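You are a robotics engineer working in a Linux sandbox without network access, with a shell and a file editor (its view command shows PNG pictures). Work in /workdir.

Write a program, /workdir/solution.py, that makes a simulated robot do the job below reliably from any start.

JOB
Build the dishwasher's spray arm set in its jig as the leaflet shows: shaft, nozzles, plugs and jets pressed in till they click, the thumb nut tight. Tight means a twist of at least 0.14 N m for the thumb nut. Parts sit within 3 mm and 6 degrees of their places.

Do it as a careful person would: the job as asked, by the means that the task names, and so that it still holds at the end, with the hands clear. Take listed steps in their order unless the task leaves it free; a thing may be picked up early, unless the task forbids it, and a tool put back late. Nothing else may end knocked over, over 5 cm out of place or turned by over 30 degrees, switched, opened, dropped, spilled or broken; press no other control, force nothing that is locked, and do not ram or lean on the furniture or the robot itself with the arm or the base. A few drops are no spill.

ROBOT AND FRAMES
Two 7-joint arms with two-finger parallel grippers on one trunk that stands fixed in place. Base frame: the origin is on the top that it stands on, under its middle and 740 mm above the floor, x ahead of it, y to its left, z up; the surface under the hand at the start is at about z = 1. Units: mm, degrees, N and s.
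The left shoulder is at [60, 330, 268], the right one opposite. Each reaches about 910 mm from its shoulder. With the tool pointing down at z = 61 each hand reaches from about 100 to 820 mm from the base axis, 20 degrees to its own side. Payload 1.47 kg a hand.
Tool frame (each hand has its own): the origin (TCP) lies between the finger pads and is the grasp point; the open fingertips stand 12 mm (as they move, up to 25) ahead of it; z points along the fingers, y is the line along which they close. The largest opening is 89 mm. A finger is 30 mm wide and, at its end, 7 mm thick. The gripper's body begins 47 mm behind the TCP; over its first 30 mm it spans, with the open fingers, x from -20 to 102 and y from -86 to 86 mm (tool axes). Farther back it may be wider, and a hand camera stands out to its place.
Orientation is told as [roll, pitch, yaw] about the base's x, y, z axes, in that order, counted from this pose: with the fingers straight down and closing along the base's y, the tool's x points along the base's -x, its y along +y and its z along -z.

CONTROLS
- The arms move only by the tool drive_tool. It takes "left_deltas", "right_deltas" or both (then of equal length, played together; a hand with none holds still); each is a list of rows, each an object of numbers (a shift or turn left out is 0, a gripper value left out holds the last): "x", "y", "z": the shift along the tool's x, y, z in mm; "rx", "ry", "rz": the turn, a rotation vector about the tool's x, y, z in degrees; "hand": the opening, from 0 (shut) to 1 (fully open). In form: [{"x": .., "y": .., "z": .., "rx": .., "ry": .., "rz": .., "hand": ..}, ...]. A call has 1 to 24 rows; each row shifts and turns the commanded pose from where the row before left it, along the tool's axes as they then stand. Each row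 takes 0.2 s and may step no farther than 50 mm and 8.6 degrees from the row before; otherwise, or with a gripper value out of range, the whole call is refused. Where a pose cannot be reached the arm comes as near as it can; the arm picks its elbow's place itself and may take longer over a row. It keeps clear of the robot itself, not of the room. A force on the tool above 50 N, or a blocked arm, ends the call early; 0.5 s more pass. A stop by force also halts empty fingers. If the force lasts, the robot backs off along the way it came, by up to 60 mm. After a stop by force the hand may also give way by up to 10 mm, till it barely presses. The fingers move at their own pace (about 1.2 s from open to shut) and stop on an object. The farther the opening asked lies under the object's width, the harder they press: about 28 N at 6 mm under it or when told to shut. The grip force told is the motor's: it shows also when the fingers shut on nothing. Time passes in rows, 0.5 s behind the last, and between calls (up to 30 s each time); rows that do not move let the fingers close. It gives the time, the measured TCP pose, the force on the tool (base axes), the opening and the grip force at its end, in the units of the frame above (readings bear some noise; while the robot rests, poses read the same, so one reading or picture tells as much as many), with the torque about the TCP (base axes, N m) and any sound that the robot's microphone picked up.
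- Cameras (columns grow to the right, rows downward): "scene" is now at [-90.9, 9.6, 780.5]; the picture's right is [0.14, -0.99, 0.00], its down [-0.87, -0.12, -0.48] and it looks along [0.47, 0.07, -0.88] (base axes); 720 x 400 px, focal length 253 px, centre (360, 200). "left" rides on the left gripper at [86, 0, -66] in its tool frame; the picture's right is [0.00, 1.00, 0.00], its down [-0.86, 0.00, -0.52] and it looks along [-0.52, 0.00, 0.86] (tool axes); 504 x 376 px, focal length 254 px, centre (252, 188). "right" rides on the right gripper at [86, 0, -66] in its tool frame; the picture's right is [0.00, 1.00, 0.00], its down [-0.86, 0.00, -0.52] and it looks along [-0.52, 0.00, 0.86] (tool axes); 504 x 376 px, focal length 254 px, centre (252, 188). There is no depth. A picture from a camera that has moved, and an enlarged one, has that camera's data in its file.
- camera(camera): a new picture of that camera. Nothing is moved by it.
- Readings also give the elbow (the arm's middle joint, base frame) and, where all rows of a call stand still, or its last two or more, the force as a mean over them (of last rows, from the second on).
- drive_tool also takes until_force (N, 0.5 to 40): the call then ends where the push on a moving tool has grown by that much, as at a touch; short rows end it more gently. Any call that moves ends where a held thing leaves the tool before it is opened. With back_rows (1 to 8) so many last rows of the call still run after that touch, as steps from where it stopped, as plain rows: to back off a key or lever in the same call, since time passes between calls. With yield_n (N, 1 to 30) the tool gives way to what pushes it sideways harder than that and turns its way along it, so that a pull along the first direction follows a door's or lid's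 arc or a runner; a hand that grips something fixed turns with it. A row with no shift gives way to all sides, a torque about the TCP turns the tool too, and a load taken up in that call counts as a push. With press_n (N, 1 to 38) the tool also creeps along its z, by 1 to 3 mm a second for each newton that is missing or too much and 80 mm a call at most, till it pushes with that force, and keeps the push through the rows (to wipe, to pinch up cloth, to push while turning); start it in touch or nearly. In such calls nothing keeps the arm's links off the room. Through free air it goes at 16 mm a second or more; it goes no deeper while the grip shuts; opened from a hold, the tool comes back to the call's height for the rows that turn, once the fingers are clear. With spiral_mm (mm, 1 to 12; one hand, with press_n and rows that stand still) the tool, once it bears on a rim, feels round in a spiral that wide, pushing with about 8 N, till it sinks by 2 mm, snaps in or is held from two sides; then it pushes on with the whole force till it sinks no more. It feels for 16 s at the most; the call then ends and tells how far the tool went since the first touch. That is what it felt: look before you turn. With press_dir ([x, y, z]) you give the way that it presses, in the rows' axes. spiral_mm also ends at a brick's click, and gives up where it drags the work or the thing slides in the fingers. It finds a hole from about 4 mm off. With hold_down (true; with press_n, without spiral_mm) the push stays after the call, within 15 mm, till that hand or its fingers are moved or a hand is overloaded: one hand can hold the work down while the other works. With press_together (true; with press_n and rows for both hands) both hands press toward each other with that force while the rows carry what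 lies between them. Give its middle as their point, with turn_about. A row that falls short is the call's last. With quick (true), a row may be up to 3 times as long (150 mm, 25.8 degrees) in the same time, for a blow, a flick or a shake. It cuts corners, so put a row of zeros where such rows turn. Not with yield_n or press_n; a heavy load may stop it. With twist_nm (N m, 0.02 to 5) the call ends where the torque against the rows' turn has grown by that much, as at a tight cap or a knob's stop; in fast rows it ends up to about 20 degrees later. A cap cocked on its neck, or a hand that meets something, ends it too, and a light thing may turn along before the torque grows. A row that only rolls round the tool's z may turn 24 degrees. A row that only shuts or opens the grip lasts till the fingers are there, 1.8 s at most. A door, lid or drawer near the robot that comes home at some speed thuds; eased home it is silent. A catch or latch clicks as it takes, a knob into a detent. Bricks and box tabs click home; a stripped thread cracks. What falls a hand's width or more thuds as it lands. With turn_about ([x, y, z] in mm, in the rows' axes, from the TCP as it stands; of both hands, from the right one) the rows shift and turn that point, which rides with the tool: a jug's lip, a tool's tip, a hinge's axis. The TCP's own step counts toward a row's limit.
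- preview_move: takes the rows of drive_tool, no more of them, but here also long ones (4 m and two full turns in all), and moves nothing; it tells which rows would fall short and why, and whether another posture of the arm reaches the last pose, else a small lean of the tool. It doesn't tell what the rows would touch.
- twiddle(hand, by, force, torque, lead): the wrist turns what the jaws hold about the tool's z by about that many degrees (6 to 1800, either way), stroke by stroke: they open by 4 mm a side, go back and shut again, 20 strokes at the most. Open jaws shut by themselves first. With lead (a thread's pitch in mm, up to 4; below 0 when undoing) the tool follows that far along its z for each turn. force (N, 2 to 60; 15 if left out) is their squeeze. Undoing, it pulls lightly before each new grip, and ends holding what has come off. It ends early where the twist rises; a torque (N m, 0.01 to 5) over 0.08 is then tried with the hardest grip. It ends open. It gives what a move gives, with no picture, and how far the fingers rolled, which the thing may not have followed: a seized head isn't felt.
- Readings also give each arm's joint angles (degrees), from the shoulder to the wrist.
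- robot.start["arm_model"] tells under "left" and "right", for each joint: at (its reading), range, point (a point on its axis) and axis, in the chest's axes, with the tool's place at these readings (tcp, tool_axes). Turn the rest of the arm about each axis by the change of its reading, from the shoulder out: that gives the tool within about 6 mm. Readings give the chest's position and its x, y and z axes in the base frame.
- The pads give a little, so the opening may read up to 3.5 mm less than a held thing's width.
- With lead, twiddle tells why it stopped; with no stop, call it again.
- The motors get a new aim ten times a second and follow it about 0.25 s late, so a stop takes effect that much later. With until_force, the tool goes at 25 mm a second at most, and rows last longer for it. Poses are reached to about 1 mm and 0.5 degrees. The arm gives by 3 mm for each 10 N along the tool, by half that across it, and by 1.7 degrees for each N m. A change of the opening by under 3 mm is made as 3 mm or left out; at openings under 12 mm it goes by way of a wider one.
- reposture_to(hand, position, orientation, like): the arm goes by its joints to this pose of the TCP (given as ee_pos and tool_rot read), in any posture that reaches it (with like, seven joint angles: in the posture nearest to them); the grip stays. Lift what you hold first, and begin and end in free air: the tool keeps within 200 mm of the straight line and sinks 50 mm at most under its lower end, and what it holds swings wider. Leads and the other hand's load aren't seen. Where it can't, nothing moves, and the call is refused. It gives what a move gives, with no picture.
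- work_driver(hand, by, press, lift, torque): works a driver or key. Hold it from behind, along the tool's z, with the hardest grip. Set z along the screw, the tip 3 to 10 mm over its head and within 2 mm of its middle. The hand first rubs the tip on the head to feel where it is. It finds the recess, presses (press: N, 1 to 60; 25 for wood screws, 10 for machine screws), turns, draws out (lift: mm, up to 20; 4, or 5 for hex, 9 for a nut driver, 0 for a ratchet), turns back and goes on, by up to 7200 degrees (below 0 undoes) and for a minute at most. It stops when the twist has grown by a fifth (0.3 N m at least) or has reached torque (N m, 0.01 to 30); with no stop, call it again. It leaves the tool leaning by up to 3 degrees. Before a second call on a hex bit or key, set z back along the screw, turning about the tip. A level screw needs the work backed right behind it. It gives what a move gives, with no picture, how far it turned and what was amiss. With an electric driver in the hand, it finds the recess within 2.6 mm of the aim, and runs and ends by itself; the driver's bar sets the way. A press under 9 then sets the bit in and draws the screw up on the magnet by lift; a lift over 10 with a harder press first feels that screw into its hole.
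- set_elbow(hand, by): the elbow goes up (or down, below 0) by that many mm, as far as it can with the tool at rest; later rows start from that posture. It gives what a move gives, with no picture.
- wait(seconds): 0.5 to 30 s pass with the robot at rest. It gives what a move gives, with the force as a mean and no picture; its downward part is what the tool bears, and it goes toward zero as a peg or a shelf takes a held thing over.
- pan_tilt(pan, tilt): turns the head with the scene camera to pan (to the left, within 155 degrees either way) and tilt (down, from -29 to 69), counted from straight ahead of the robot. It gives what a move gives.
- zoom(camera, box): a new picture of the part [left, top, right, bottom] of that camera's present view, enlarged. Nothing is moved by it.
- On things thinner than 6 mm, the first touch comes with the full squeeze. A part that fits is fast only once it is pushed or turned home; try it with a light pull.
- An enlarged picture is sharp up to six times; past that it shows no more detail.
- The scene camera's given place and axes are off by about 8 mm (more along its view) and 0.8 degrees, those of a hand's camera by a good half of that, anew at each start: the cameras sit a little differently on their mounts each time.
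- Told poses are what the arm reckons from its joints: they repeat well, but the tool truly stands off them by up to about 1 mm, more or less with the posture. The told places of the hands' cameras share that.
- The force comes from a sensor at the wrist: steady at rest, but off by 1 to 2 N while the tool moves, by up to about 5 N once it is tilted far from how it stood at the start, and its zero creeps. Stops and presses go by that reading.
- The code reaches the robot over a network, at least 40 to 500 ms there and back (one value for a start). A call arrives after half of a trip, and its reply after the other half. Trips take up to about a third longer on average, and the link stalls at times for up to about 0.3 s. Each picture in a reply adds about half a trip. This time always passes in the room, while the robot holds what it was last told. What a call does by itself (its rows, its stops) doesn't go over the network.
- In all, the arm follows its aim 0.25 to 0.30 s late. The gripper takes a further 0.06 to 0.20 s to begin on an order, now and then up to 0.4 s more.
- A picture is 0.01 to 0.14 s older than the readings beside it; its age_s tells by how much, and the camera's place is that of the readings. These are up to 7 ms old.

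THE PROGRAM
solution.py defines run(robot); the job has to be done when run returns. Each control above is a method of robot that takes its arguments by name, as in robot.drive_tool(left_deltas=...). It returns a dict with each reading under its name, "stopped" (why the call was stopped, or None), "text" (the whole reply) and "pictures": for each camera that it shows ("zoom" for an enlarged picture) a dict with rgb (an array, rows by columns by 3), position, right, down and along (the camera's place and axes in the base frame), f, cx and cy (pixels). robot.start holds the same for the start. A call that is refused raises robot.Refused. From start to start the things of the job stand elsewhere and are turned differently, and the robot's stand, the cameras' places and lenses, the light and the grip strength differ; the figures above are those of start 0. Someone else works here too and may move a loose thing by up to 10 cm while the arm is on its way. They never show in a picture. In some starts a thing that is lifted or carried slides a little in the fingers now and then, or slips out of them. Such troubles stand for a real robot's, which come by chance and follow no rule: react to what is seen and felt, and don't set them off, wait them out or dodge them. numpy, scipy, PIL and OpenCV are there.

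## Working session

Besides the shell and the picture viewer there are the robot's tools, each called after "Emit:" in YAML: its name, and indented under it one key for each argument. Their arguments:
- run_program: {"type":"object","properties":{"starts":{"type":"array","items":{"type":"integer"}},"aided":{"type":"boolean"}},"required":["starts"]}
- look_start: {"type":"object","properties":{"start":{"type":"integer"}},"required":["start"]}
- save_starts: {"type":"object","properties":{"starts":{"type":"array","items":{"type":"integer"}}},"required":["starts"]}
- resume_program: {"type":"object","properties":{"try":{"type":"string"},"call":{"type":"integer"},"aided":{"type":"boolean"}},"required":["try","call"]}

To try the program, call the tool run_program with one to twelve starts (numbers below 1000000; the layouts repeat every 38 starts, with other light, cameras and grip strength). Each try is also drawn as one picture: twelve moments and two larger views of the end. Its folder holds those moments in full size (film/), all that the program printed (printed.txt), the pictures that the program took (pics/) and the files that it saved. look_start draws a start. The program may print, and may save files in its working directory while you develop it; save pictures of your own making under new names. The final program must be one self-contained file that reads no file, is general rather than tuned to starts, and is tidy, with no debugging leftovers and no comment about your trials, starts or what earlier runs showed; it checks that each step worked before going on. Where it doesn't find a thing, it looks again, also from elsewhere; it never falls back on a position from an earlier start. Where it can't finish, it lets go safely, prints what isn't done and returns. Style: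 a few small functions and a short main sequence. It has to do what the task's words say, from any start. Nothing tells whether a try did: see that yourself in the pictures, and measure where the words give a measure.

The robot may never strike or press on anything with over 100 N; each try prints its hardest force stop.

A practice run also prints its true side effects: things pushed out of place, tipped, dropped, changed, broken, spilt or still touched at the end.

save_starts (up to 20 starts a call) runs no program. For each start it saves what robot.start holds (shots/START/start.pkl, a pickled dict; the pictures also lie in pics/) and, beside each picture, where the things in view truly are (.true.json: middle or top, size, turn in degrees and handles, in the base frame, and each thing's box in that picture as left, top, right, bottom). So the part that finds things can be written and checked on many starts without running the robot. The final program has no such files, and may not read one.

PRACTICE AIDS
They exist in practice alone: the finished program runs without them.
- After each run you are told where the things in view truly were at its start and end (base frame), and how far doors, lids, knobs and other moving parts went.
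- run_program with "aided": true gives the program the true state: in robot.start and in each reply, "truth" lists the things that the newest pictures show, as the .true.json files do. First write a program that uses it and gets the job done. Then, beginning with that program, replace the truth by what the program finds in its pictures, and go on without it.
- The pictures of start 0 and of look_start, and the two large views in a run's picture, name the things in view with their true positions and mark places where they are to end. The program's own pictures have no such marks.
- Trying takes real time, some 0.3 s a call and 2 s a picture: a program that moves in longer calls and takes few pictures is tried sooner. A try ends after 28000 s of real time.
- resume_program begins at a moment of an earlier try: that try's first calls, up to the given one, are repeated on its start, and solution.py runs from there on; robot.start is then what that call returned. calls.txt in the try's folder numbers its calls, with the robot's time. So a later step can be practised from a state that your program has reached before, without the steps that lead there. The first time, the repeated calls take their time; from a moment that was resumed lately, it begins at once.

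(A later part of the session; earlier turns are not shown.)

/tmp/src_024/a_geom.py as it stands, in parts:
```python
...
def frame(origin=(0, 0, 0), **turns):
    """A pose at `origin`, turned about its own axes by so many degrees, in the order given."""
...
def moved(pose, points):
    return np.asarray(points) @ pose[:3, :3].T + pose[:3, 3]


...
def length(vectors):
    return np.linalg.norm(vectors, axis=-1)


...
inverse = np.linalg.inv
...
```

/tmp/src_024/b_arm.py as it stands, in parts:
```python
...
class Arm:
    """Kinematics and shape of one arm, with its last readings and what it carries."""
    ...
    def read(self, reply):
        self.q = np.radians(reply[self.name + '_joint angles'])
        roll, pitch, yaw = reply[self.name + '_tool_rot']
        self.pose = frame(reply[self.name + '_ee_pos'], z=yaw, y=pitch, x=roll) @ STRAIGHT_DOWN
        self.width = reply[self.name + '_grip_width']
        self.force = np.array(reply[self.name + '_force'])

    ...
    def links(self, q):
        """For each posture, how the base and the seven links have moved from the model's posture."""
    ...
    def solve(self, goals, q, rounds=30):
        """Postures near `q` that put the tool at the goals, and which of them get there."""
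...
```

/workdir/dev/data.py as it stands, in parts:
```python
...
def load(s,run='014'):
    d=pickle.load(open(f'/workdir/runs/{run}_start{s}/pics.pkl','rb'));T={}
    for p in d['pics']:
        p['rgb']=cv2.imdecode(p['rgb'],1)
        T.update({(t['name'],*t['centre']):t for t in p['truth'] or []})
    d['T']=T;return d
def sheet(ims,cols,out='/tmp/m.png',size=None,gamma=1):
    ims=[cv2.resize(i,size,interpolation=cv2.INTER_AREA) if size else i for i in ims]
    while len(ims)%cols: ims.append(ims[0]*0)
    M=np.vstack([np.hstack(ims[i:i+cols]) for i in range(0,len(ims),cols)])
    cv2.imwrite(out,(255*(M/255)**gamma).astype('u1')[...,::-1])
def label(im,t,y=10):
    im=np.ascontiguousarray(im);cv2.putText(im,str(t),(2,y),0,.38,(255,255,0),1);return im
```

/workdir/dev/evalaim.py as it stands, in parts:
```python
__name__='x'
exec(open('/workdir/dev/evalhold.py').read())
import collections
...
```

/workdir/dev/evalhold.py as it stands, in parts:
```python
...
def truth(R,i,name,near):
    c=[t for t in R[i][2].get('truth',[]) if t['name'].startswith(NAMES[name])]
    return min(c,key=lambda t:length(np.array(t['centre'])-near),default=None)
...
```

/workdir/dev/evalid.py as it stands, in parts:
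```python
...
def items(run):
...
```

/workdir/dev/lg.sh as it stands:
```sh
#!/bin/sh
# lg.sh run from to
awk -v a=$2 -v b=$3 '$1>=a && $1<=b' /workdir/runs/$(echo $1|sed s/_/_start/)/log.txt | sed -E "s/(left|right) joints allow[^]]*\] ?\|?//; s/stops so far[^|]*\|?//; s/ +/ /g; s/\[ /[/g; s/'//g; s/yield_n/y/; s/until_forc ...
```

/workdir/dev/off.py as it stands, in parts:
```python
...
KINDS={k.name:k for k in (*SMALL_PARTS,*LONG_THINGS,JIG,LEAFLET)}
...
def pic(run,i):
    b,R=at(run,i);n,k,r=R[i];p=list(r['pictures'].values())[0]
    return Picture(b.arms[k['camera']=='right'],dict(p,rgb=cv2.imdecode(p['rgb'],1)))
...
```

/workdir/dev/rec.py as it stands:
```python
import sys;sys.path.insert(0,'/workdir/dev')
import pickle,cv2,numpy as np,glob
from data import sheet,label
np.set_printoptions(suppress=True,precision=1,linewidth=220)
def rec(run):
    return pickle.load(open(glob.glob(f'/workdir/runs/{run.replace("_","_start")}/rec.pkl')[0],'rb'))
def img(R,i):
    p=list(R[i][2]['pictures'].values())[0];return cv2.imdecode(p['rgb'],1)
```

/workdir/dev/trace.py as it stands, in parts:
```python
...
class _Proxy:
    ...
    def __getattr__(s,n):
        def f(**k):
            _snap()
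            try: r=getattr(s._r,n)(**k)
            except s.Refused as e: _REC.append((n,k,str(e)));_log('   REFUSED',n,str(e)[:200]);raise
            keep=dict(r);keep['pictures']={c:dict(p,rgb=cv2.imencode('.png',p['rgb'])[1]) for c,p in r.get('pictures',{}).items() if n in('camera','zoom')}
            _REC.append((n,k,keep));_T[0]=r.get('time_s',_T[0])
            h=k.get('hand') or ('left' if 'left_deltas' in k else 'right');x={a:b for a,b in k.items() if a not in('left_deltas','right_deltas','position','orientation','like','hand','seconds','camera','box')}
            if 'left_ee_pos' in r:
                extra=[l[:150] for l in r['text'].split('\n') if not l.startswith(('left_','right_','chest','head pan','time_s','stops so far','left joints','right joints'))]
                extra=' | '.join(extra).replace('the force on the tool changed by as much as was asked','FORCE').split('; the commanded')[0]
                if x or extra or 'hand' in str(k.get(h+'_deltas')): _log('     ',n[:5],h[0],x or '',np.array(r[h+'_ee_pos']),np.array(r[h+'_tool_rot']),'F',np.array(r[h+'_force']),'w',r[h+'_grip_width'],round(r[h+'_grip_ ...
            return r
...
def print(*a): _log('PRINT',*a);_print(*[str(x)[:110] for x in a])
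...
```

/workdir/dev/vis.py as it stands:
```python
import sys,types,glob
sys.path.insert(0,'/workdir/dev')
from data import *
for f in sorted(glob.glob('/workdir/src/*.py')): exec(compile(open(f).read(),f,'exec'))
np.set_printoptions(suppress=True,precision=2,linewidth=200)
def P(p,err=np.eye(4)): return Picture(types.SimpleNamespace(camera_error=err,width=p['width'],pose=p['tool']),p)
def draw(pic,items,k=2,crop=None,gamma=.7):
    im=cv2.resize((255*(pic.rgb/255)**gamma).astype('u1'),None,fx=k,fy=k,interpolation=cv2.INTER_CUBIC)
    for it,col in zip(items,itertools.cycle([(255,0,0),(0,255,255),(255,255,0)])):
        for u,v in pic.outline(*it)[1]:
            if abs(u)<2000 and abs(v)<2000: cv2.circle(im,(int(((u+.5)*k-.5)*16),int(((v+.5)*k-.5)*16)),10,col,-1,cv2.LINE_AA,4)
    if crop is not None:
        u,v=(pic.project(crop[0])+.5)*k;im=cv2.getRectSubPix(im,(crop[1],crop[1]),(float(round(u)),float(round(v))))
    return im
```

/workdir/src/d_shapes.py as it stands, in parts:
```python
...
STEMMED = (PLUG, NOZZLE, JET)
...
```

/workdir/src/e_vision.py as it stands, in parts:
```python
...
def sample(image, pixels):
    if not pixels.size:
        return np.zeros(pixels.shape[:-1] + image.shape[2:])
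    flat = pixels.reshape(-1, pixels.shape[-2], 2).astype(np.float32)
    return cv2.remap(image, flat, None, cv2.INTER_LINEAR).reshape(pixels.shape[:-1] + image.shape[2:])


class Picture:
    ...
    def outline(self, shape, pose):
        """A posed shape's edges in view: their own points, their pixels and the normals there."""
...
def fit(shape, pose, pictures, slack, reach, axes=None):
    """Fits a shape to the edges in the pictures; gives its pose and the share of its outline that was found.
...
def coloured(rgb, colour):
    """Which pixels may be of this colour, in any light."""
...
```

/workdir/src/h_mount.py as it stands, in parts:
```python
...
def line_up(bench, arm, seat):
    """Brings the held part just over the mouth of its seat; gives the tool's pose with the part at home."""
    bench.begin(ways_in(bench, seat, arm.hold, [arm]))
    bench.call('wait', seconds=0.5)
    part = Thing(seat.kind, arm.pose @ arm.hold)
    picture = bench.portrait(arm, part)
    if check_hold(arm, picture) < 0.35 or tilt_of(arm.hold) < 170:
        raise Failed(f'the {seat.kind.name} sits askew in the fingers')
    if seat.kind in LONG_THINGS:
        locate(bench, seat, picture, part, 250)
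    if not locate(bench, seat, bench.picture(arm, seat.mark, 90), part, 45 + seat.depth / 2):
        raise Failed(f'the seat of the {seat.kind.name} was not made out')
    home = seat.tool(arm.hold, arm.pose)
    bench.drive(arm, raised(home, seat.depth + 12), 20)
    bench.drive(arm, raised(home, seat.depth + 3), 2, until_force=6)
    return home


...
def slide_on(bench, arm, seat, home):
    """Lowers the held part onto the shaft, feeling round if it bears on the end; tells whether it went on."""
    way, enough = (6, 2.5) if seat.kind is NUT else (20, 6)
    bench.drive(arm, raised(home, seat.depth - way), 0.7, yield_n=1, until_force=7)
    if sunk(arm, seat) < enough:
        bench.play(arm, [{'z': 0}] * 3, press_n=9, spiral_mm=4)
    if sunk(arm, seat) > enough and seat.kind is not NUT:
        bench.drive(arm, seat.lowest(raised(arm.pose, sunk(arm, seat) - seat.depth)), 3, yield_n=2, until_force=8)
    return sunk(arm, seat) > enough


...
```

```bash
cd /workdir && cat > /tmp/a.py <<'E'
exec(open('/workdir/dev/off.py').read())
st,out=pickle.load(open('/workdir/runs/027_start18/out.pkl','rb'))
np.set_printoptions(precision=1)
for j,rows in out[:4]:
    p0=rows[0][1];cmd=np.zeros(3);print(j,p0[:3,3],np.degrees(rows[0][2]))
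    for d,p,q,F,T in rows:
        cmd+=[d.get(k,0) for k in 'xyz'];m=inverse(p0)@p
        print('  cmd',cmd,'moved',m[:3,3],Rotation.from_matrix(m[:3,:3]).as_rotvec(degrees=True),'F',F@p0[:3,:3],'T',(T@p0[:3,:3]).round(2).tolist())
E
python3 /tmp/a.py
```

```text
0 [369.9 240.   38.7] [ 15.6  -3.8   0.6 159.    0.2  24.9  16. ]
  cmd [0. 0. 0.] moved [0. 0. 0.] [-0.  0. -0.] F [-0.2 -0.2  0. ] T [-0.03, 0.04, -0.01]
  cmd [0. 0. 2.] moved [0.1 0.1 0.1] [-0.  -0.  -0.1] F [-2.6 -0.8 -5.7] T [-0.03, 0.06, 0.0]
  cmd [0. 0. 4.] moved [0.2 0.1 0.2] [-0.  -0.  -0.1] F [ -5.   -1.4 -11.3] T [0.01, -0.02, -0.02]
  cmd [0. 0. 6.] moved [0.2 0.1 0.2] [-0.  -0.  -0.1] F [ -7.3  -2.1 -16.9] T [0.01, -0.03, -0.01]
  cmd [-1.  0.  6.] moved [0.2 0.1 0.2] [-0.1  0.1 -0.1] F [ -4.5  -1.1 -15.2] T [-0.02, -0.08, -0.01]
  cmd [-2.  0.  6.] moved [0.2 0.1 0.2] [ 0.   0.1 -0.1] F [ -2.5  -2.3 -14.2] T [0.01, -0.07, 0.02]
  cmd [-3.  0.  6.] moved [0.2 0.1 0.2] [ 0.   0.2 -0.1] F [ -0.4  -3.5 -13.3] T [0.04, -0.09, 0.06]
  cmd [-3.  1.  6.] moved [0.2 0.2 0.2] [ 0.   0.2 -0.1] F [ -0.5  -3.5 -13.3] T [0.03, -0.06, 0.04]
  cmd [-3. -1.  6.] moved [0.1 0.1 0.1] [-0.2  0.4 -0.1] F [  0.4  -1.1 -12.7] T [-0.01, -0.09, 0.01]
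  cmd [0. 0. 6.] moved [0.2 0.2 0.2] [-0.1  0.1 -0.1] F [ -7.   -1.9 -16.9] T [0.02, -0.15, -0.0]
  cmd [0. 0. 0.] moved [0.2 0.1 0.1] [-0.1  0.2 -0.1] F [-1.  -0.1 -0.6] T [0.01, 0.06, -0.01]
0 [370.4 120.2  38.7] [ 33.4   4.4   0.6 148.7  -0.3  26.9   4.2]
  cmd [0. 0. 0.] moved [0. 0. 0.] [ 0. -0. -0.] F [-0.3  0.1 -0.3] T [-0.01, 0.05, -0.01]
  cmd [0. 0. 2.] moved [0.  0.  0.1] [ 0. -0. -0.] F [-2.6 -0.  -5.2] T [0.01, 0.05, -0.01]
  cmd [0. 0. 4.] moved [ 0.1 -0.1  0.1] [ 0. -0. -0.] F [ -5.   -0.2 -10.5] T [0.04, -0.01, -0.02]
  cmd [0. 0. 6.] moved [ 0.1 -0.1  0.1] [ 0. -0. -0.] F [ -7.4  -0.4 -15.7] T [0.04, -0.03, -0.01]
  cmd [-1.  0.  6.] moved [ 0.1 -0.1  0.1] [-0.   0.1 -0. ] F [ -4.4  -0.8 -14.1] T [0.03, -0.09, 0.0]
  cmd [-2.  0.  6.] moved [ 0.1 -0.1  0.1] [ 0.   0.2 -0. ] F [ -1.3  -1.2 -12.5] T [0.05, -0.09, 0.02]
  cmd [-3.  0.  6.] moved [0.  0.  0.1] [ 0.   0.3 -0. ] F [  0.5   0.  -11.4] T [0.04, -0.08, -0.01]
  cmd [-3.  1.  6.] moved [0.1 0.1 0.1] [ 0.1  0.2 -0.1] F [  0.1  -2.8 -11.7] T [0.07, -0.12, 0.04]
  cmd [-3. -1.  6.] moved [ 0.1 -0.1  0.1] [-0.1  0.2 -0. ] F [ -0.7   1.6 -12. ] T [-0.02, -0.1, -0.07]
  cmd [0. 0. 6.] moved [0.1 0.  0.1] [ 0.1  0.1 -0. ] F [ -6.   -1.9 -15. ] T [0.07, -0.09, 0.03]
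  cmd [0. 0. 0.] moved [ 0.1  0.  -0. ] [ 0. -0. -0.] F [-0.5  0.2 -0.5] T [0.02, 0.02, -0.01]
0 [542.1 147.7  64.4] [ 21.3  19.9  -0.3 121.7  -1.9  34.4  22.6]
  cmd [0. 0. 0.] moved [0. 0. 0.] [ 0. -0. -0.] F [-2.2 -0.3 -0.8] T [-0.03, 0.2, -0.03]
  cmd [0. 0. 2.] moved [0.5 0.1 0.6] [ 0.   0.4 -0.1] F [-1.6 -0.5 -2.8] T [-0.04, 0.39, -0.04]
  cmd [0. 0. 4.] moved [1.  0.6 1.6] [ 0.   0.7 -0.1] F [-2.2 -0.6 -4.3] T [-0.03, 0.55, -0.06]
  cmd [0. 0. 6.] moved [1.6 0.8 2.3] [-0.2  1.3 -0.2] F [-3.2 -1.1 -5.9] T [-0.1, 0.76, -0.08]
  cmd [-1.  0.  6.] moved [0.5 0.8 3.1] [-0.1  1.  -0.1] F [-2.7 -0.5 -5. ] T [-0.02, 0.67, -0.07]
  cmd [-2.  0.  6.] moved [-1.   1.3  3.9] [ 0.   0.6 -0.1] F [-2.  -0.5 -3.9] T [-0.03, 0.49, -0.05]
  cmd [-3.  0.  6.] moved [-1.9  0.9  4.3] [-0.   0.4  0. ] F [-1.6  0.2 -3.2] T [0.03, 0.39, -0.01]
  cmd [-3.  1.  6.] moved [-2.5  1.5  5. ] [ 0.   0.3 -0.1] F [-1.5  0.  -2.9] T [0.03, 0.37, -0.05]
  cmd [-3. -1.  6.] moved [-2.7 -0.   5. ] [0.2 0.3 0.3] F [-2.   1.7 -2.3] T [0.14, 0.38, 0.12]
  cmd [0. 0. 6.] moved [-0.8  0.5  5.1] [0.1 0.7 0.1] F [-4.7  0.4 -3.2] T [0.08, 0.63, 0.03]
  cmd [0. 0. 0.] moved [-0.2 -0.1 -0. ] [ 0.  -0.1 -0.1] F [-1.6 -0.2 -0.5] T [0.01, 0.14, -0.06]
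0 [559.9  19.4  54.6] [32.9 34.6 -1.3 98.5  1.2 46.9 91. ]
  cmd [0. 0. 0.] moved [ 0.  0. -0.] [0. 0. 0.] F [-1.4 -1.8 -0.1] T [-0.0, 0.0, -0.03]
  cmd [0. 0. 2.] moved [0.2 0.3 0.2] [-0.1  0.1 -0.1] F [-0.9 -2.4 -2.8] T [0.06, 0.02, -0.03]
  cmd [0. 0. 4.] moved [0.1 0.4 0.4] [-0.2  0.1 -0.1] F [-0.9 -4.1 -4.8] T [-0.06, 0.07, -0.05]
  cmd [0. 0. 6.] moved [0.1 0.4 0.7] [-0.4  0.2  0. ] F [-1.5 -4.5 -7.3] T [-0.08, 0.1, -0.04]
  cmd [-1.  0.  6.] moved [-0.2  0.5  1. ] [-0.5  0.2 -0.1] F [-0.5 -5.7 -7.8] T [-0.11, 0.1, -0.07]
  cmd [-2.  0.  6.] moved [-0.4  0.5  1.2] [-0.5  0.2 -0.1] F [-0.5 -5.6 -7.7] T [-0.11, 0.13, -0.06]
  cmd [-3.  0.  6.] moved [-1.6  0.2  2.1] [-0.2  0.2 -0.1] F [-0.2 -4.6 -5.5] T [-0.04, 0.08, -0.07]
  cmd [-3.  1.  6.] moved [-1.7  0.3  2.2] [-0.3  0.2 -0.1] F [-0.7 -6.9 -6.2] T [-0.2, 0.12, -0.07]
  cmd [-3. -1.  6.] moved [-2.  -0.3  2.9] [-0.2  0.1  0. ] F [-1.1 -1.8 -3.9] T [-0.01, 0.04, -0.03]
  cmd [0. 0. 6.] moved [-1.8 -0.2  3.1] [-0.3  0.1  0.1] F [-3.1 -4.9 -5.4] T [-0.1, 0.09, 0.0]
  cmd [0. 0. 0.] moved [ 0.5 -0.5 -0.2] [0. 0. 0.] F [-0.6 -1.1 -0.4] T [0.05, 0.01, -0.03]
```

```bash
cd /workdir && cat > /tmp/a.py <<'E'
exec(open('/workdir/dev/off.py').read())
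from scipy.optimize import nnls
st,out=pickle.load(open('/workdir/runs/027_start18/out.pkl','rb'))
np.set_printoptions(precision=2)
arms=[Arm(n,st) for n in('left','right')]
def jac(a,q):
    L=a.links(q[None])[0];t=L[7]@a.model_tool
    ax=np.einsum('jab,jb->ja',L[:7,:3,:3],a.axes);pt=np.einsum('jab,jb->ja',L[:7,:3,:3],a.points)+L[:7,:3,3]
    return np.hstack([np.cross(ax,t[:3,3]-pt),ax])
A=[];B=[]
for n,(j,rows) in enumerate(out):
    p0=rows[0][1];cmd=np.zeros(3);J=jac(arms[j],rows[0][2]);print(n,p0[:3,3],rows[3][3],rows[3][4],rows[6][3])
    if n in (2,3): continue
    for d,p,q,F,T in rows[:7]:
        cmd+=[d.get(k,0) for k in 'xyz'];c=p0@frame(cmd)
        e=np.r_[p[:3,3]-c[:3,3],Rotation.from_matrix(p[:3,:3]@c[:3,:3].T).as_rotvec()];W=np.r_[F-rows[0][3],1000*(T-rows[0][4])]
        w=np.array([1,1,1,100,100,100]);A.append((J*(J@W)[:,None]*w).T);B.append(e*w)
A=np.vstack(A);B=np.concatenate(B)
c,res=nnls(A,B);print(1e-3/np.maximum(c,1e-12),res/len(B)**.5)
G=np.array([[1,1,1,1,0,0,0],[0,0,0,0,1,1,1]]).T
c,res=nnls(A@G,B);print(1e-3/np.maximum(c,1e-12),res/len(B)**.5);c=G@c
a=arms[0]
for r in (250,310,400,500,600,700):
    for z in (38,100,140):
        g=frame((60+r,330,z),x=180);q,ok=a.solve(g,np.radians([[0,0,0,120,0,50,0]]));J=jac(a,q[0]);d=(J.T*c)@J[:,2]
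        print(r,z,ok,d[:3]*10,np.degrees(d[3:])*10,round(d[0]/d[2],2))
E
python3 /tmp/a.py
```

```text
0 [369.9 240.   38.7] [-7.26  2.12 16.88] [0.01 0.03 0.01] [-0.44  3.55 13.29]
1 [370.4 120.2  38.7] [-6.2   4.01 15.73] [0.05 0.01 0.01] [ 0.43 -0.28 11.44]
2 [542.1 147.7  64.4] [-3.6   1.14  5.62] [-0.11 -0.76  0.08] [-1.85 -0.14  3.08]
3 [559.9  19.4  54.6] [-4.61  0.97  7.35] [ 0.05 -0.12  0.04] [-4.09  2.14  5.52]
4 [370.2 119.9  38.6] [-3.71 -5.39 11.32] [-0.18  0.16  0.  ] [ 0.89 -1.75  8.78]
5 [ 300.3 -199.9   42.2] [-0.15 -0.39  0.32] [ 0.01  0.01 -0.01] [ 0.22  0.05 -0.4 ]
[1.00e+09 3.67e+02 4.99e+02 1.00e+09 1.00e+09 1.16e+02 5.34e+01] 1.1870748868992653
[603.83 306.54] 1.3022508278931932
250 38 [ True] [ 4.09 -0.    2.62] [-0.   -0.65 -0.  ] 1.56
250 100 [ True] [ 4.   -0.    3.47] [ 0.   -0.73 -0.  ] 1.15
250 140 [ True] [ 3.69 -0.    3.85] [ 0.   -0.76 -0.  ] 0.96
310 38 [ True] [ 4.3  -0.    3.15] [-0.   -0.71 -0.  ] 1.37
310 100 [ True] [ 4.18 -0.    3.84] [-0.   -0.77 -0.  ] 1.09
310 140 [ True] [ 3.91 -0.    4.21] [ 0.  -0.8 -0. ] 0.93
400 38 [ True] [ 4.73 -0.    4.38] [-0.   -0.81 -0.  ] 1.08
400 100 [ True] [ 4.43 -0.    4.9 ] [-0.   -0.86 -0.  ] 0.9
400 140 [ True] [ 4.13 -0.    5.21] [-0.   -0.88 -0.  ] 0.79
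500 38 [ True] [5.21 0.   6.22] [-0.   -0.94 -0.  ] 0.84
500 100 [ True] [4.69 0.   6.61] [ 0.   -0.97 -0.  ] 0.71
500 140 [ True] [4.28 0.   6.84] [ 0.   -0.99 -0.  ] 0.63
600 38 [ True] [5.57 0.   8.5 ] [ 0.   -1.07 -0.  ] 0.65
600 100 [ True] [4.83 0.   8.77] [ 0.   -1.09 -0.  ] 0.55
600 140 [ True] [4.31 0.   8.93] [ 0.  -1.1 -0. ] 0.48
700 38 [ True] [ 5.54  0.   11.2 ] [ 0.  -1.2  0. ] 0.49
700 100 [ True] [ 4.56  0.   11.3 ] [ 0.   -1.21  0.  ] 0.4
700 140 [ True] [ 3.85  0.   11.32] [ 0.   -1.21  0.  ] 0.34
```

```bash
cd /workdir && cat > /tmp/a.py <<'E'
exec(open('/workdir/dev/off.py').read())
import re,collections
C=collections.Counter()
for f in sorted(glob.glob('/workdir/runs/02[3-5]*/rec.pkl')):
    st,R=pickle.load(open(f,'rb'))
    for n,k,r in R:
        if isinstance(r,dict) and n not in('camera','zoom'):
            for l in r['text'].split('\n'):
                if not l.startswith(('left_','right_','chest','head pan','time_s','stops so far','left joints','right joints')):
                    C[(n,tuple(a for a in k if a in('yield_n','press_n','spiral_mm','until_force')),re.sub(r'-?[\d.]+|left|right','#',l))]+=1
for k,v in C.most_common(): print(v,k)
E
python3 /tmp/a.py | cut -c1-330
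```

```text
287 ('drive_tool', ('yield_n', 'until_force'), "stopped in row # (# hand): the force on the tool changed by as much as was asked; the commanded pose now lies on the row's line, as far along as the tool got")
212 ('drive_tool', ('yield_n', 'until_force'), 'heard: snap')
94 ('drive_tool', ('until_force',), "stopped in row # (# hand): the force on the tool changed by as much as was asked; the commanded pose now lies on the row's line, as far along as the tool got")
41 ('twiddle', (), 'fingers rolled: #')
41 ('twiddle', (), 'strokes: #')
13 ('twiddle', (), 'stopped: the twist at the wrist rose to the torque asked for')
10 ('drive_tool', ('press_n', 'spiral_mm'), 'the # tool went since the first touch: [#, #, #]')
8 ('drive_tool', ('until_force',), "# hand out of reach, approached as far as the arm can: row # (row #: the arm would meet the robot's body; short by # mm and # degrees)")
6 ('drive_tool', (), 'stopped in row # (# hand): the held thing # the tool; the commanded pose is now the measured one')
4 ('drive_tool', ('press_n', 'spiral_mm'), 'stopped in row # (# hand): it sank and bears again, or is held from two sides; the commanded pose is now the measured one')
4 ('drive_tool', ('press_n',), 'heard: snap')
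2 ('reposture_to', (), 'heard: thud')
2 ('reposture_to', (), 'stopped (# hand): the held thing # the tool; the commanded pose is now the measured one')
2 ('drive_tool', (), 'the # wrist leant on something, up to # N')
1 ('drive_tool', ('press_n', 'spiral_mm'), 'stopped in row # (# hand): the force on the tool passed its limit at # N (the readings are from after the stop); the commanded pose is now the measured one')
1 ('twiddle', (), 'stopped: the grip shut on nothing')
1 ('drive_tool', (), 'heard: pop')
1 ('drive_tool', (), 'heard: snap')
1 ('drive_tool', (), 'heard: thud')
1 ('drive_tool', (), 'heard: thud, thud')
1 ('drive_tool', (), 'heard: pop, thud')
1 ('twiddle', (), 'stopped: the arm has no room for the strokes')
1 ('drive_tool', ('until_force',), 'the # wrist leant on something, up to # N')
```

```bash
cd /workdir && grep -E "pop|no room|meet the robot|shut on nothing|limit at" runs/02[3-5]*/log.txt | sed -E 's/ +/ /g' | cut -c1-230
```

```text
runs/023_start13/log.txt: 243 456.3 drive r {'until_force': 8} [167.6 332.7 55.3] [ 0.3 -24.5 179.9] F [0.1 0.3 0.1] w 28.8 0 right hand out of reach, approached as far as the arm can: row 6 (row 6: the arm would meet the robot's 
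runs/023_start13/log.txt: 351 646.5 drive r {'until_force': 8} [167.7 332.8 58.4] [ 0. -24.2 -180. ] F [ 0.4 -0.1 -0.2] w 29.6 0 right hand out of reach, approached as far as the arm can: row 5 (row 5: the arm would meet the robot
runs/023_start13/log.txt: 367 674.9 drive r {'until_force': 8} [167. 332.5 56.7] [ 0. -24.2 180. ] F [ 0.1 0.3 -0.1] w 29.6 0 right hand out of reach, approached as far as the arm can: row 6 (row 6: the arm would meet the robot's 
runs/023_start13/log.txt: 382 704.3 drive r {'until_force': 8} [167.7 332.3 54.5] [ -0.1 -24.2 179.9] F [ 0. 0.3 -0.2] w 29.6 0 right hand out of reach, approached as far as the arm can: row 5 (row 5: the arm would meet the robot'
runs/023_start13/log.txt: 397 732.1 drive r {'until_force': 8} [167.8 332.6 56. ] [ 0. -24.5 180. ] F [ 0.2 -0.1 0.3] w 29.6 0 right hand out of reach, approached as far as the arm can: row 6 (row 6: the arm would meet the robot's
runs/023_start13/log.txt: 413 758.9 drive r {'until_force': 8} [167.2 332.8 57.9] [ 0.1 -24.1 -179.6] F [ 0.1 0. -0.1] w 29.6 0 right hand out of reach, approached as far as the arm can: row 6 (row 6: the arm would meet the robot'
runs/023_start13/log.txt: 429 787.6 drive r {'until_force': 8} [167.2 332.6 55.8] [ 0. -24.2 179.8] F [0. 0.3 0.2] w 29.6 0 right hand out of reach, approached as far as the arm can: row 6 (row 6: the arm would meet the robot's bo
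runs/023_start13/log.txt: 445 818.5 drive r {'until_force': 8} [167.5 332.4 55.7] [ -0.3 -23.9 -179.9] F [-0.1 -0.1 0.3] w 29.6 0 right hand out of reach, approached as far as the arm can: row 6 (row 6: the arm would meet the robo
runs/023_start18/log.txt: 334 728.7 drive l {'press_n': 28, 'spiral_mm': 2} [364.1 264. 98.4] [ -0.1 1.4 179.7] F [-1.2 0.6 2.8] w 15.7 23 the left tool went since the first touch: [-3.8, 0.6, 1.0] | stops so far: 1, the hardest a
runs/023_start18/log.txt: 594 1306.5 twidd l {'by': 1800, 'force': 15, 'torque': 0.22, 'lead': 1.25} [369.1 177.2 163.9] [ 0.1 0.6 129.1] F [-1.2 0.8 0.2] w 0.0 15 stops so far: 1, the hardest at 50 N | fingers rolled: 140.0 | str
runs/024_start15/log.txt: 499 1058.7 drive r [365.4 149.5 176.8] [ 0.8 0.3 -179.6] F [ 0. 0.1 -0.3] w 21.6 0 right joints allow a turn about the tool's z of: [120.0, -260.0] | heard: pop
runs/024_start18/log.txt: 563 1225.6 drive r [364.6 6.1 182.5] [ -0.9 2.9 -59.2] F [-0.5 0.2 -0.1] w 22.1 0 right joints allow a turn about the tool's z of: [250.0, -90.0] | heard: pop, thud
runs/025_start7/log.txt: 566 985.0 twidd r {'by': 1800, 'force': 15, 'torque': 0.22, 'lead': 1.25} [371.1 -69. 161.4] [ 0. 0.7 -131.1] F [-1.9 1.7 0.5] w 29.2 24 fingers rolled: 112.0 | strokes: 7 | stopped: the arm has no room fo
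```

```bash
cd /workdir && sh dev/lg.sh 024_15 490 502 170; sh dev/lg.sh 024_18 555 565 170; sh dev/lg.sh 025_7 555 580 230; grep -h -A3 "twidd" runs/025_start{0,2,30}/log.txt | sed -E 's/ +/ /g; s/\{.*\}//' | cut -c1-200
```

```text
 492 1040.2 hold 0.6 [-0. 0.1 0. ] r[-0. -0.9 0. ] at [0.1 0.1 36.3]
 493 1040.2 locate rinse arm 0.8 [0.5 0.4 -0. ] r[0. 0. 0.1] at [369.9 154.4 111.8]
 494 1043.5 drive r [369. 156.5 160.5] [0. 0.8 -179.8] F [0. 0.1 -0.5] w 14.0 27 
 494 1043.5 home [369.1 154.6 140.1] now [369. 156.5 160.5]
 495 1045.4 drive r {uf: 6} [368.7 154.1 151. ] [0. 1.3 179.7] F [0.1 0.2 -0.4] w 14.0 27 
 496 1049.2 drive r {y: 1, uf: 7} [368.9 154.5 141.6] [-0.1 1.1 180. ] F [-0.5 0.3 2.3] w 14.0 27 
 497 1054.9 drive r {y: 1, uf: 26} [369.2 154.7 137.3] [-0.3 0.8 -179.6] F [0. 0.5 26. ] w 14.0 27 heard: snap
 498 1057.2 drive r [368.7 153.9 137.5] [-0.2 0.7 -179.6] F [-0.1 0.4 0.5] w 21.6 0 
 499 1058.7 drive r [365.4 149.5 176.8] [0.8 0.3 -179.6] F [0. 0.1 -0.3] w 21.6 0 heard: pop
 499 1058.7 MOUNT jet (0.0, 165.0, 8.0)
 500 1060.7 drive r [365.4 149.5 176.8] [0.8 0.3 -179.6] F [0.1 -0.1 -0.2] w 27.6 0 heard: snap
 556 1208.0 hold 0.7 [-0.3 0.1 -0. ] r[-0.1 -0.7 -0. ] at [-1. 0.1 36.3]
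 557 1208.0 locate rinse arm 0.73 [-2. 1.1 -0. ] r[0. 0. 0.] at [367.9 15.2 111.8]
 558 1210.8 drive r [366.9 14.9 159.8] [-0.1 0.6 -60.1] F [-0.5 0.1 -0.4] w 13.4 23 
 558 1210.8 home [367.6 15.6 140.1] now [366.9 14.9 159.8]
 559 1212.7 drive r {uf: 6} [368.6 15.9 151.3] [-0.1 0.6 -60.1] F [-0.5 0.1 -0.3] w 13.4 22 
 560 1216.5 drive r {y: 1, uf: 7} [367.5 15.3 145.8] [-0.1 0.7 -60.1] F [-0.4 0.2 0.8] w 13.4 23 st 15: FORCE
 561 1222.2 drive r {y: 1, uf: 26} [368. 13.9 137.7] [0.4 3.1 -59.4] F [2.7 4.9 20. ] w 13.4 22 heard: snap
 562 1224.1 drive r [368.1 14. 137.9] [0.3 3. -59.4] F [-0.2 0.3 0.2] w 21.8 0 
 563 1225.6 drive r [364.6 6.1 182.5] [-0.9 2.9 -59.2] F [-0.5 0.2 -0.1] w 22.1 0 heard: pop, thud
 563 1225.6 MOUNT jet (0.0, 75.0, 8.0)
 564 1228.6 drive r [364.6 6.2 182.1] [-1. 2.9 -59.2] F [-0.5 0.1 -0.3] w 89.0 0 
 555 933.0 drive r {uf: 8} [96. -173.7 31.5] [-0.2 0.2 -165.1] F [-0.5 -0.7 0.4] w 43.6 0 
 556 934.2 drive r [96.9 -173.7 30.7] [-0.2 0.2 -165.1] F [-0.3 -0.7 0.5] w 30.0 24 
 561 941.2 hold 0.74 [0.3 0.1 0. ] r[-0. 0.6 -0. ] at [-1.1 0.1 30.7]
 562 941.2 locate True 0.74 0.74 [0.3 -1.9 -0. ] r[0. 0. -0.] at [369.3 -70.3 121.9]
 564 944.0 drive r {uf: 6} [368.2 -70.4 170.7] [-0.1 -0.5 0.1] F [-0.6 -0.5 -0.3] w 30.0 24 
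 564 944.0 home [367.9 -70.4 152.6] now [368.2 -70.4 170.7]
 565 947.2 drive r {y: 1, uf: 7} [367.7 -70.6 162.4] [0.4 -1. 0.6] F [-1.2 -0.8 -0.3] w 30.0 24 
 566 985.0 twidd r {by: 1800, force: 15, torque: 0.22, lead: 1.25} [371.1 -69. 161.4] [0. 0.7 -131.1] F [-1.9 1.7 0.5] w 29.2 24 fingers rolled: 112.0 | strokes: 7 | stopped: the arm has no room for the strokes
 567 986.3 drive r [372.1 -70.4 161.4] [-0.1 0.7 -131.3] F [-0.3 -0.4 0.3] w 43.6 0 
 572 996.1 drive l [212.1 329.9 459.6] [0.2 -30. 179.9] F [-0.2 -0.2 -0.2] w 88.4 0 
 574 997.9 locate True 0.63 0.65 [1.4 -0.2 -0. ] r[0. 0. -0.] at [370.8 -70.5 121.9]
 574 997.9 is_in True 0.76 [-0.7 -0.1 8.7] r[0.1 -0.3 -0. ]
 574 997.9 COMEDOWN
 575 999.9 drive l [395.5 -115.6 262.2] [0.1 -9.1 120. ] F [-0.4 -0.1 -0.2] w 44.0 0 
 577 1006.7 drive l {uf: 8} [370.7 -70.7 159.6] [-0.1 -0.1 120.4] F [-0.3 0. -0.2] w 44.0 0 
 578 1072.3 twidd l {by: 1800, force: 15, torque: 0.22, lead: 1.25} [369.6 -69.6 155.9] [-0.7 -0.1 -30.1] F [-0.2 0. -0.3] w 45.2 0 fingers rolled: 1050.0 | strokes: 7
 579 1134.7 twidd l {by: 1800, force: 15, torque: 0.22, lead: 1.25} [370.9 -69.7 153. ] [-0.2 0.4 -60.1] F [-0.4 0.2 0. ] w 45.6 0 fingers rolled: 930.0 | strokes: 6
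 580 1159.3 twidd l {by: 1800, force: 15, torque: 0.22, lead: 1.25} [370.4 -69.9 152.9] [-0.1 0.2 20.9] F [-0.3 0.1 -0.2] w 44.4 0 fingers rolled: 74.0 | strokes: 3 | stopped: the twist at the wrist rose to the torque asked for
 561 1206.2 twidd l  [369.4 130.8 158.1] [ -0.2 -1.1 -50.8] F [-0.2 0.5 0.4] w 44.5 0 fingers rolled: 1130.0 | strokes: 7
 562 1269.5 twidd l  [369.9 130.1 155.2] [ -0.2 -0.9 -51.2] F [-0.3 0.3 0.5] w 44.5 0 fingers rolled: 900.0 | strokes: 6
 563 1294.3 twidd l  [369.6 130.1 155.4] [-0.3 0.5 64.7] F [0.1 0.1 0.8] w 44.5 0 fingers rolled: 109.0 | strokes: 3 | stopped: the twist at the wrist rose to the torque asked for
 565 1298.2 drive l [369.8 130.9 210.1] [-0.3 0.5 64.7] F [0.1 0.4 0.3] w 88.8 0 
 567 1299.9 locate True 0.5 0.82 [-1.3 6. -0. ] r[ 0. 0. -0.] at [370.2 135.7 121.9]
 569 1303.0 locate True 0.65 0.78 [ 1.6 -6.8 -0. ] r[ 0. 0. -0.] at [371.8 128.9 121.9]
--
 567 1245.4 twidd l  [369.6 329.6 160.3] [ 0. -0.5 -30.3] F [-0.3 1.4 0.4] w 44.5 0 fingers rolled: 1110.0 | strokes: 7
 568 1307.1 twidd l  [369. 330.3 157.4] [ -0.5 -0.4 -30.8] F [-0.4 1.4 0.2] w 44.5 0 fingers rolled: 900.0 | strokes: 6
 569 1332.2 twidd l  [369.4 330.2 157.2] [-0.3 0.3 62.9] F [-0.2 1.3 0.3] w 44.5 0 fingers rolled: 127.0 | strokes: 3 | stopped: the twist at the wrist rose to the torque asked for
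 571 1336.0 drive l [369.3 330.3 212.1] [-0.2 0.3 62.9] F [-0.3 1.5 0.1] w 88.8 0 
 573 1338.2 locate True 0.55 0.58 [-0.5 -1.3 -0. ] r[ 0. 0. -0.] at [369.3 328.1 121.9]
 573 1338.2 is_in True 0.64 [-0.2 0.4 0.9] r[ 0.3 -0.5 -0. ]
--
 599 1278.7 twidd r  [318.8 -19.3 157.7] [-0.2 0.4 70.2] F [0.1 0.3 0. ] w 44.9 0 fingers rolled: 1010.0 | strokes: 7
 600 1342.7 twidd r  [319.1 -19.9 154.3] [ 0.3 0.3 70.3] F [0.3 0.4 0.1] w 44.9 0 fingers rolled: 900.0 | strokes: 6
 601 1377.7 twidd r  [319. -19.4 153. ] [ -0.2 0. -116.8] F [0.6 0.2 0.1] w 44.9 0 fingers rolled: 231.0 | strokes: 4 | stopped: the twist at the wrist rose to the torque asked for
 604 1384.0 drive l [212.9 329.9 460.1] [ 0.2 -29.8 180. ] F [ 0.2 -1.3 0.2] w 88.7 0 
 606 1386.3 locate True 0.65 0.58 [-1.2 0. -0. ] r[ 0. 0. -0.] at [318.5 -19. 122. ]
 606 1386.3 is_in True 0.66 [-0.7 0. 1.3] r[ 0.7 0.2 -0. ]
```

```bash
cd /workdir && cat > dev/evalfalse.py <<'E'
__name__='x'
exec(open('/workdir/dev/evalhold.py').read())
import collections
T=collections.defaultdict(list);ims=[]
for f in sorted(glob.glob(f'/workdir/runs/{sys.argv[1]}*/states.pkl')):
    run=f.split('/')[-2].replace('start','');S=pickle.load(open(f,'rb'));st,R=rec(run)
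    for s0,s1 in zip(S,S[1:]):
        i=s0['n']
        if R[i][0]=='zoom' and len(s1['things'])==len(s0['things'])+1 and not s1['things'][-1][2]:
            name,pose,_=s1['things'][-1];k=KINDS[name];t=truth(R,i,name,moved(pose,(0,0,k.shape.height/2)))
            ok=t is not None and length(np.array(t['centre'])-moved(pose,(0,0,k.shape.height/2)))<15
            p=pic(run,i);s=fit(k.shape,pose,[p],(3,3,0,1,1,8),1.5)[1]*(1 if k in STEMMED else .82 if abs(pose[2,2])>.9 else .68)
            if ok or s>.6: T[name].append(round(float(s),2))
            if not ok and s<.6: ims.append(label(draw(p,[(k.shape,pose)],1,crop=(moved(pose,k.shape.middle),200)),f'{run} {i} {name} {s:.2f}'))
for k,v in T.items(): print(k,len(v),sorted(v)[:8])
print(len(ims));sheet(ims[:28],7)
E
python3 dev/evalfalse.py 025
```

```text
nozzle 87 [0.59, 0.59, 0.59, 0.59, 0.59, 0.59, 0.6, 0.6]
plug 25 [0.64, 0.69, 0.69, 0.7, 0.7, 0.71, 0.71, 0.71]
bush 26 [0.57, 0.57, 0.58, 0.61, 0.61, 0.62, 0.65, 0.65]
sleeve 12 [0.61, 0.62, 0.64, 0.66, 0.66, 0.67, 0.67, 0.69]
jet 49 [0.53, 0.53, 0.57, 0.59, 0.68, 0.72, 0.73, 0.73]
thumb nut 8 [0.44, 0.54, 0.57, 0.59, 0.62, 0.63, 0.63, 0.65]
seal ring 27 [0.43, 0.52, 0.52, 0.54, 0.54, 0.55, 0.57, 0.57]
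shaft 12 [0.48, 0.49, 0.58, 0.59, 0.61, 0.61, 0.62, 0.62]
12
```

View /tmp/m.png

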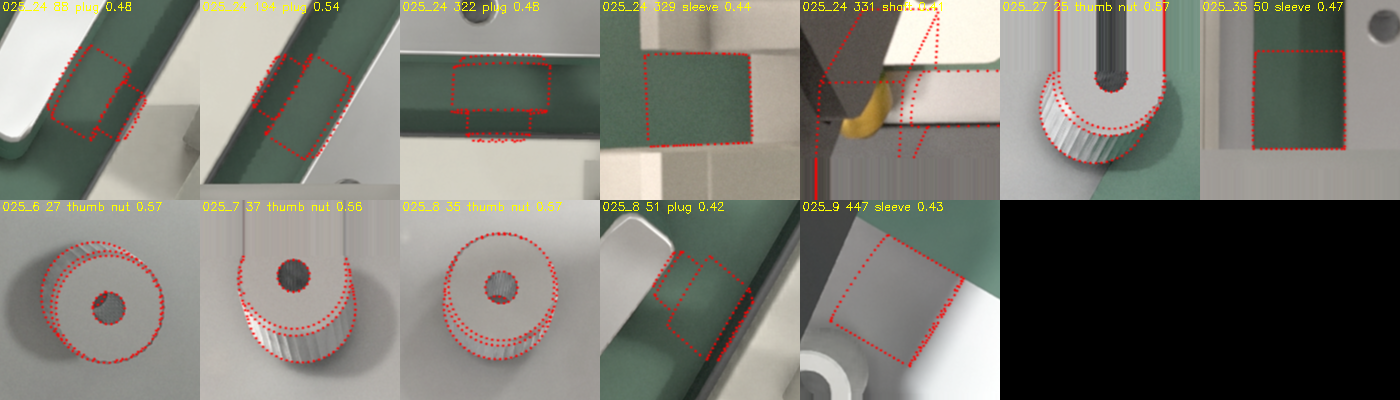

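```bash
cd /workdir && cat > /tmp/a.py <<'E'
__name__='x'
exec(open('/workdir/dev/evalhold.py').read())
np.set_printoptions(precision=2)
def black(rgb,k,top):
    r,g,b=np.moveaxis(rgb,-1,0)+6
    return (r+g+b<top)&(np.ptp(rgb,axis=-1)<10+0.12*g)&(2*g<k*(r+b)+4)
out=[]
for f in sorted(glob.glob(f'/workdir/runs/02[345]*/states.pkl')):
    run=f.split('/')[-2].replace('start','');S=pickle.load(open(f,'rb'));st,R=rec(run)
    for s0,s1 in zip(S,S[1:]):
        i=s0['n']
        if R[i][0]=='zoom' and len(s1['things'])==len(s0['things'])+1 and s1['things'][-1][0] in('plug','sleeve') and not s1['things'][-1][2]:
            name,pose,_=s1['things'][-1];k=KINDS[name];t=truth(R,i,name,moved(pose,(0,0,k.shape.height/2)))
            ok=t is not None and length(np.array(t['centre'])-moved(pose,(0,0,k.shape.height/2)))<15
            p=pic(run,i);px=p.outline(k.shape,pose)[1];px=.8*px+.2*px.mean(0);c=sample(p.rgb,px)
            out.append((bool(ok),round(black(c,1.08,300).mean(),2),run,i,name,np.median(c,0).round(),coloured(c,'black').mean().round(2)))
out.sort(key=lambda o:o[:2])
for o in [o for o in out if not o[0]]+[o for o in out if o[0]][:10]: print(*o)
print(len(out))
E
python3 /tmp/a.py
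```

```text
False 0.0 025_24 329 sleeve [50. 66. 53.] 0.94
False 0.0 025_35 50 sleeve [40. 56. 45.] 1.0
False 0.01 024_24 257 plug [47. 62. 52.] 0.98
False 0.01 025_8 51 plug [40. 54. 44.] 0.91
False 0.04 025_24 194 plug [44. 59. 49.] 1.0
False 0.06 025_24 88 plug [45. 59. 49.] 0.98
False 0.1 025_24 322 plug [40. 55. 45.] 1.0
False 0.36 024_2 203 plug [17. 28. 25.] 1.0
False 0.44 024_2 44 sleeve [29. 38. 35.] 1.0
False 0.54 025_9 447 sleeve [94. 93. 93.] 0.86
True 0.41 025_30 22 sleeve [21. 31. 27.] 0.94
True 0.44 025_7 43 sleeve [22. 29. 24.] 1.0
True 0.49 023_15 28 sleeve [35. 50. 40.] 0.98
True 0.51 024_18 28 sleeve [22. 29. 24.] 1.0
True 0.52 025_27 32 sleeve [26. 38. 34.] 0.91
True 0.53 023_15 8 plug [92. 90. 88.] 0.96
True 0.53 024_15 29 sleeve [41. 56. 47.] 0.99
True 0.54 025_9 22 sleeve [30. 39. 33.] 0.98
True 0.55 025_18 24 sleeve [23. 28. 24.] 1.0
True 0.57 024_15 8 plug [91. 90. 86.] 0.97
81
```

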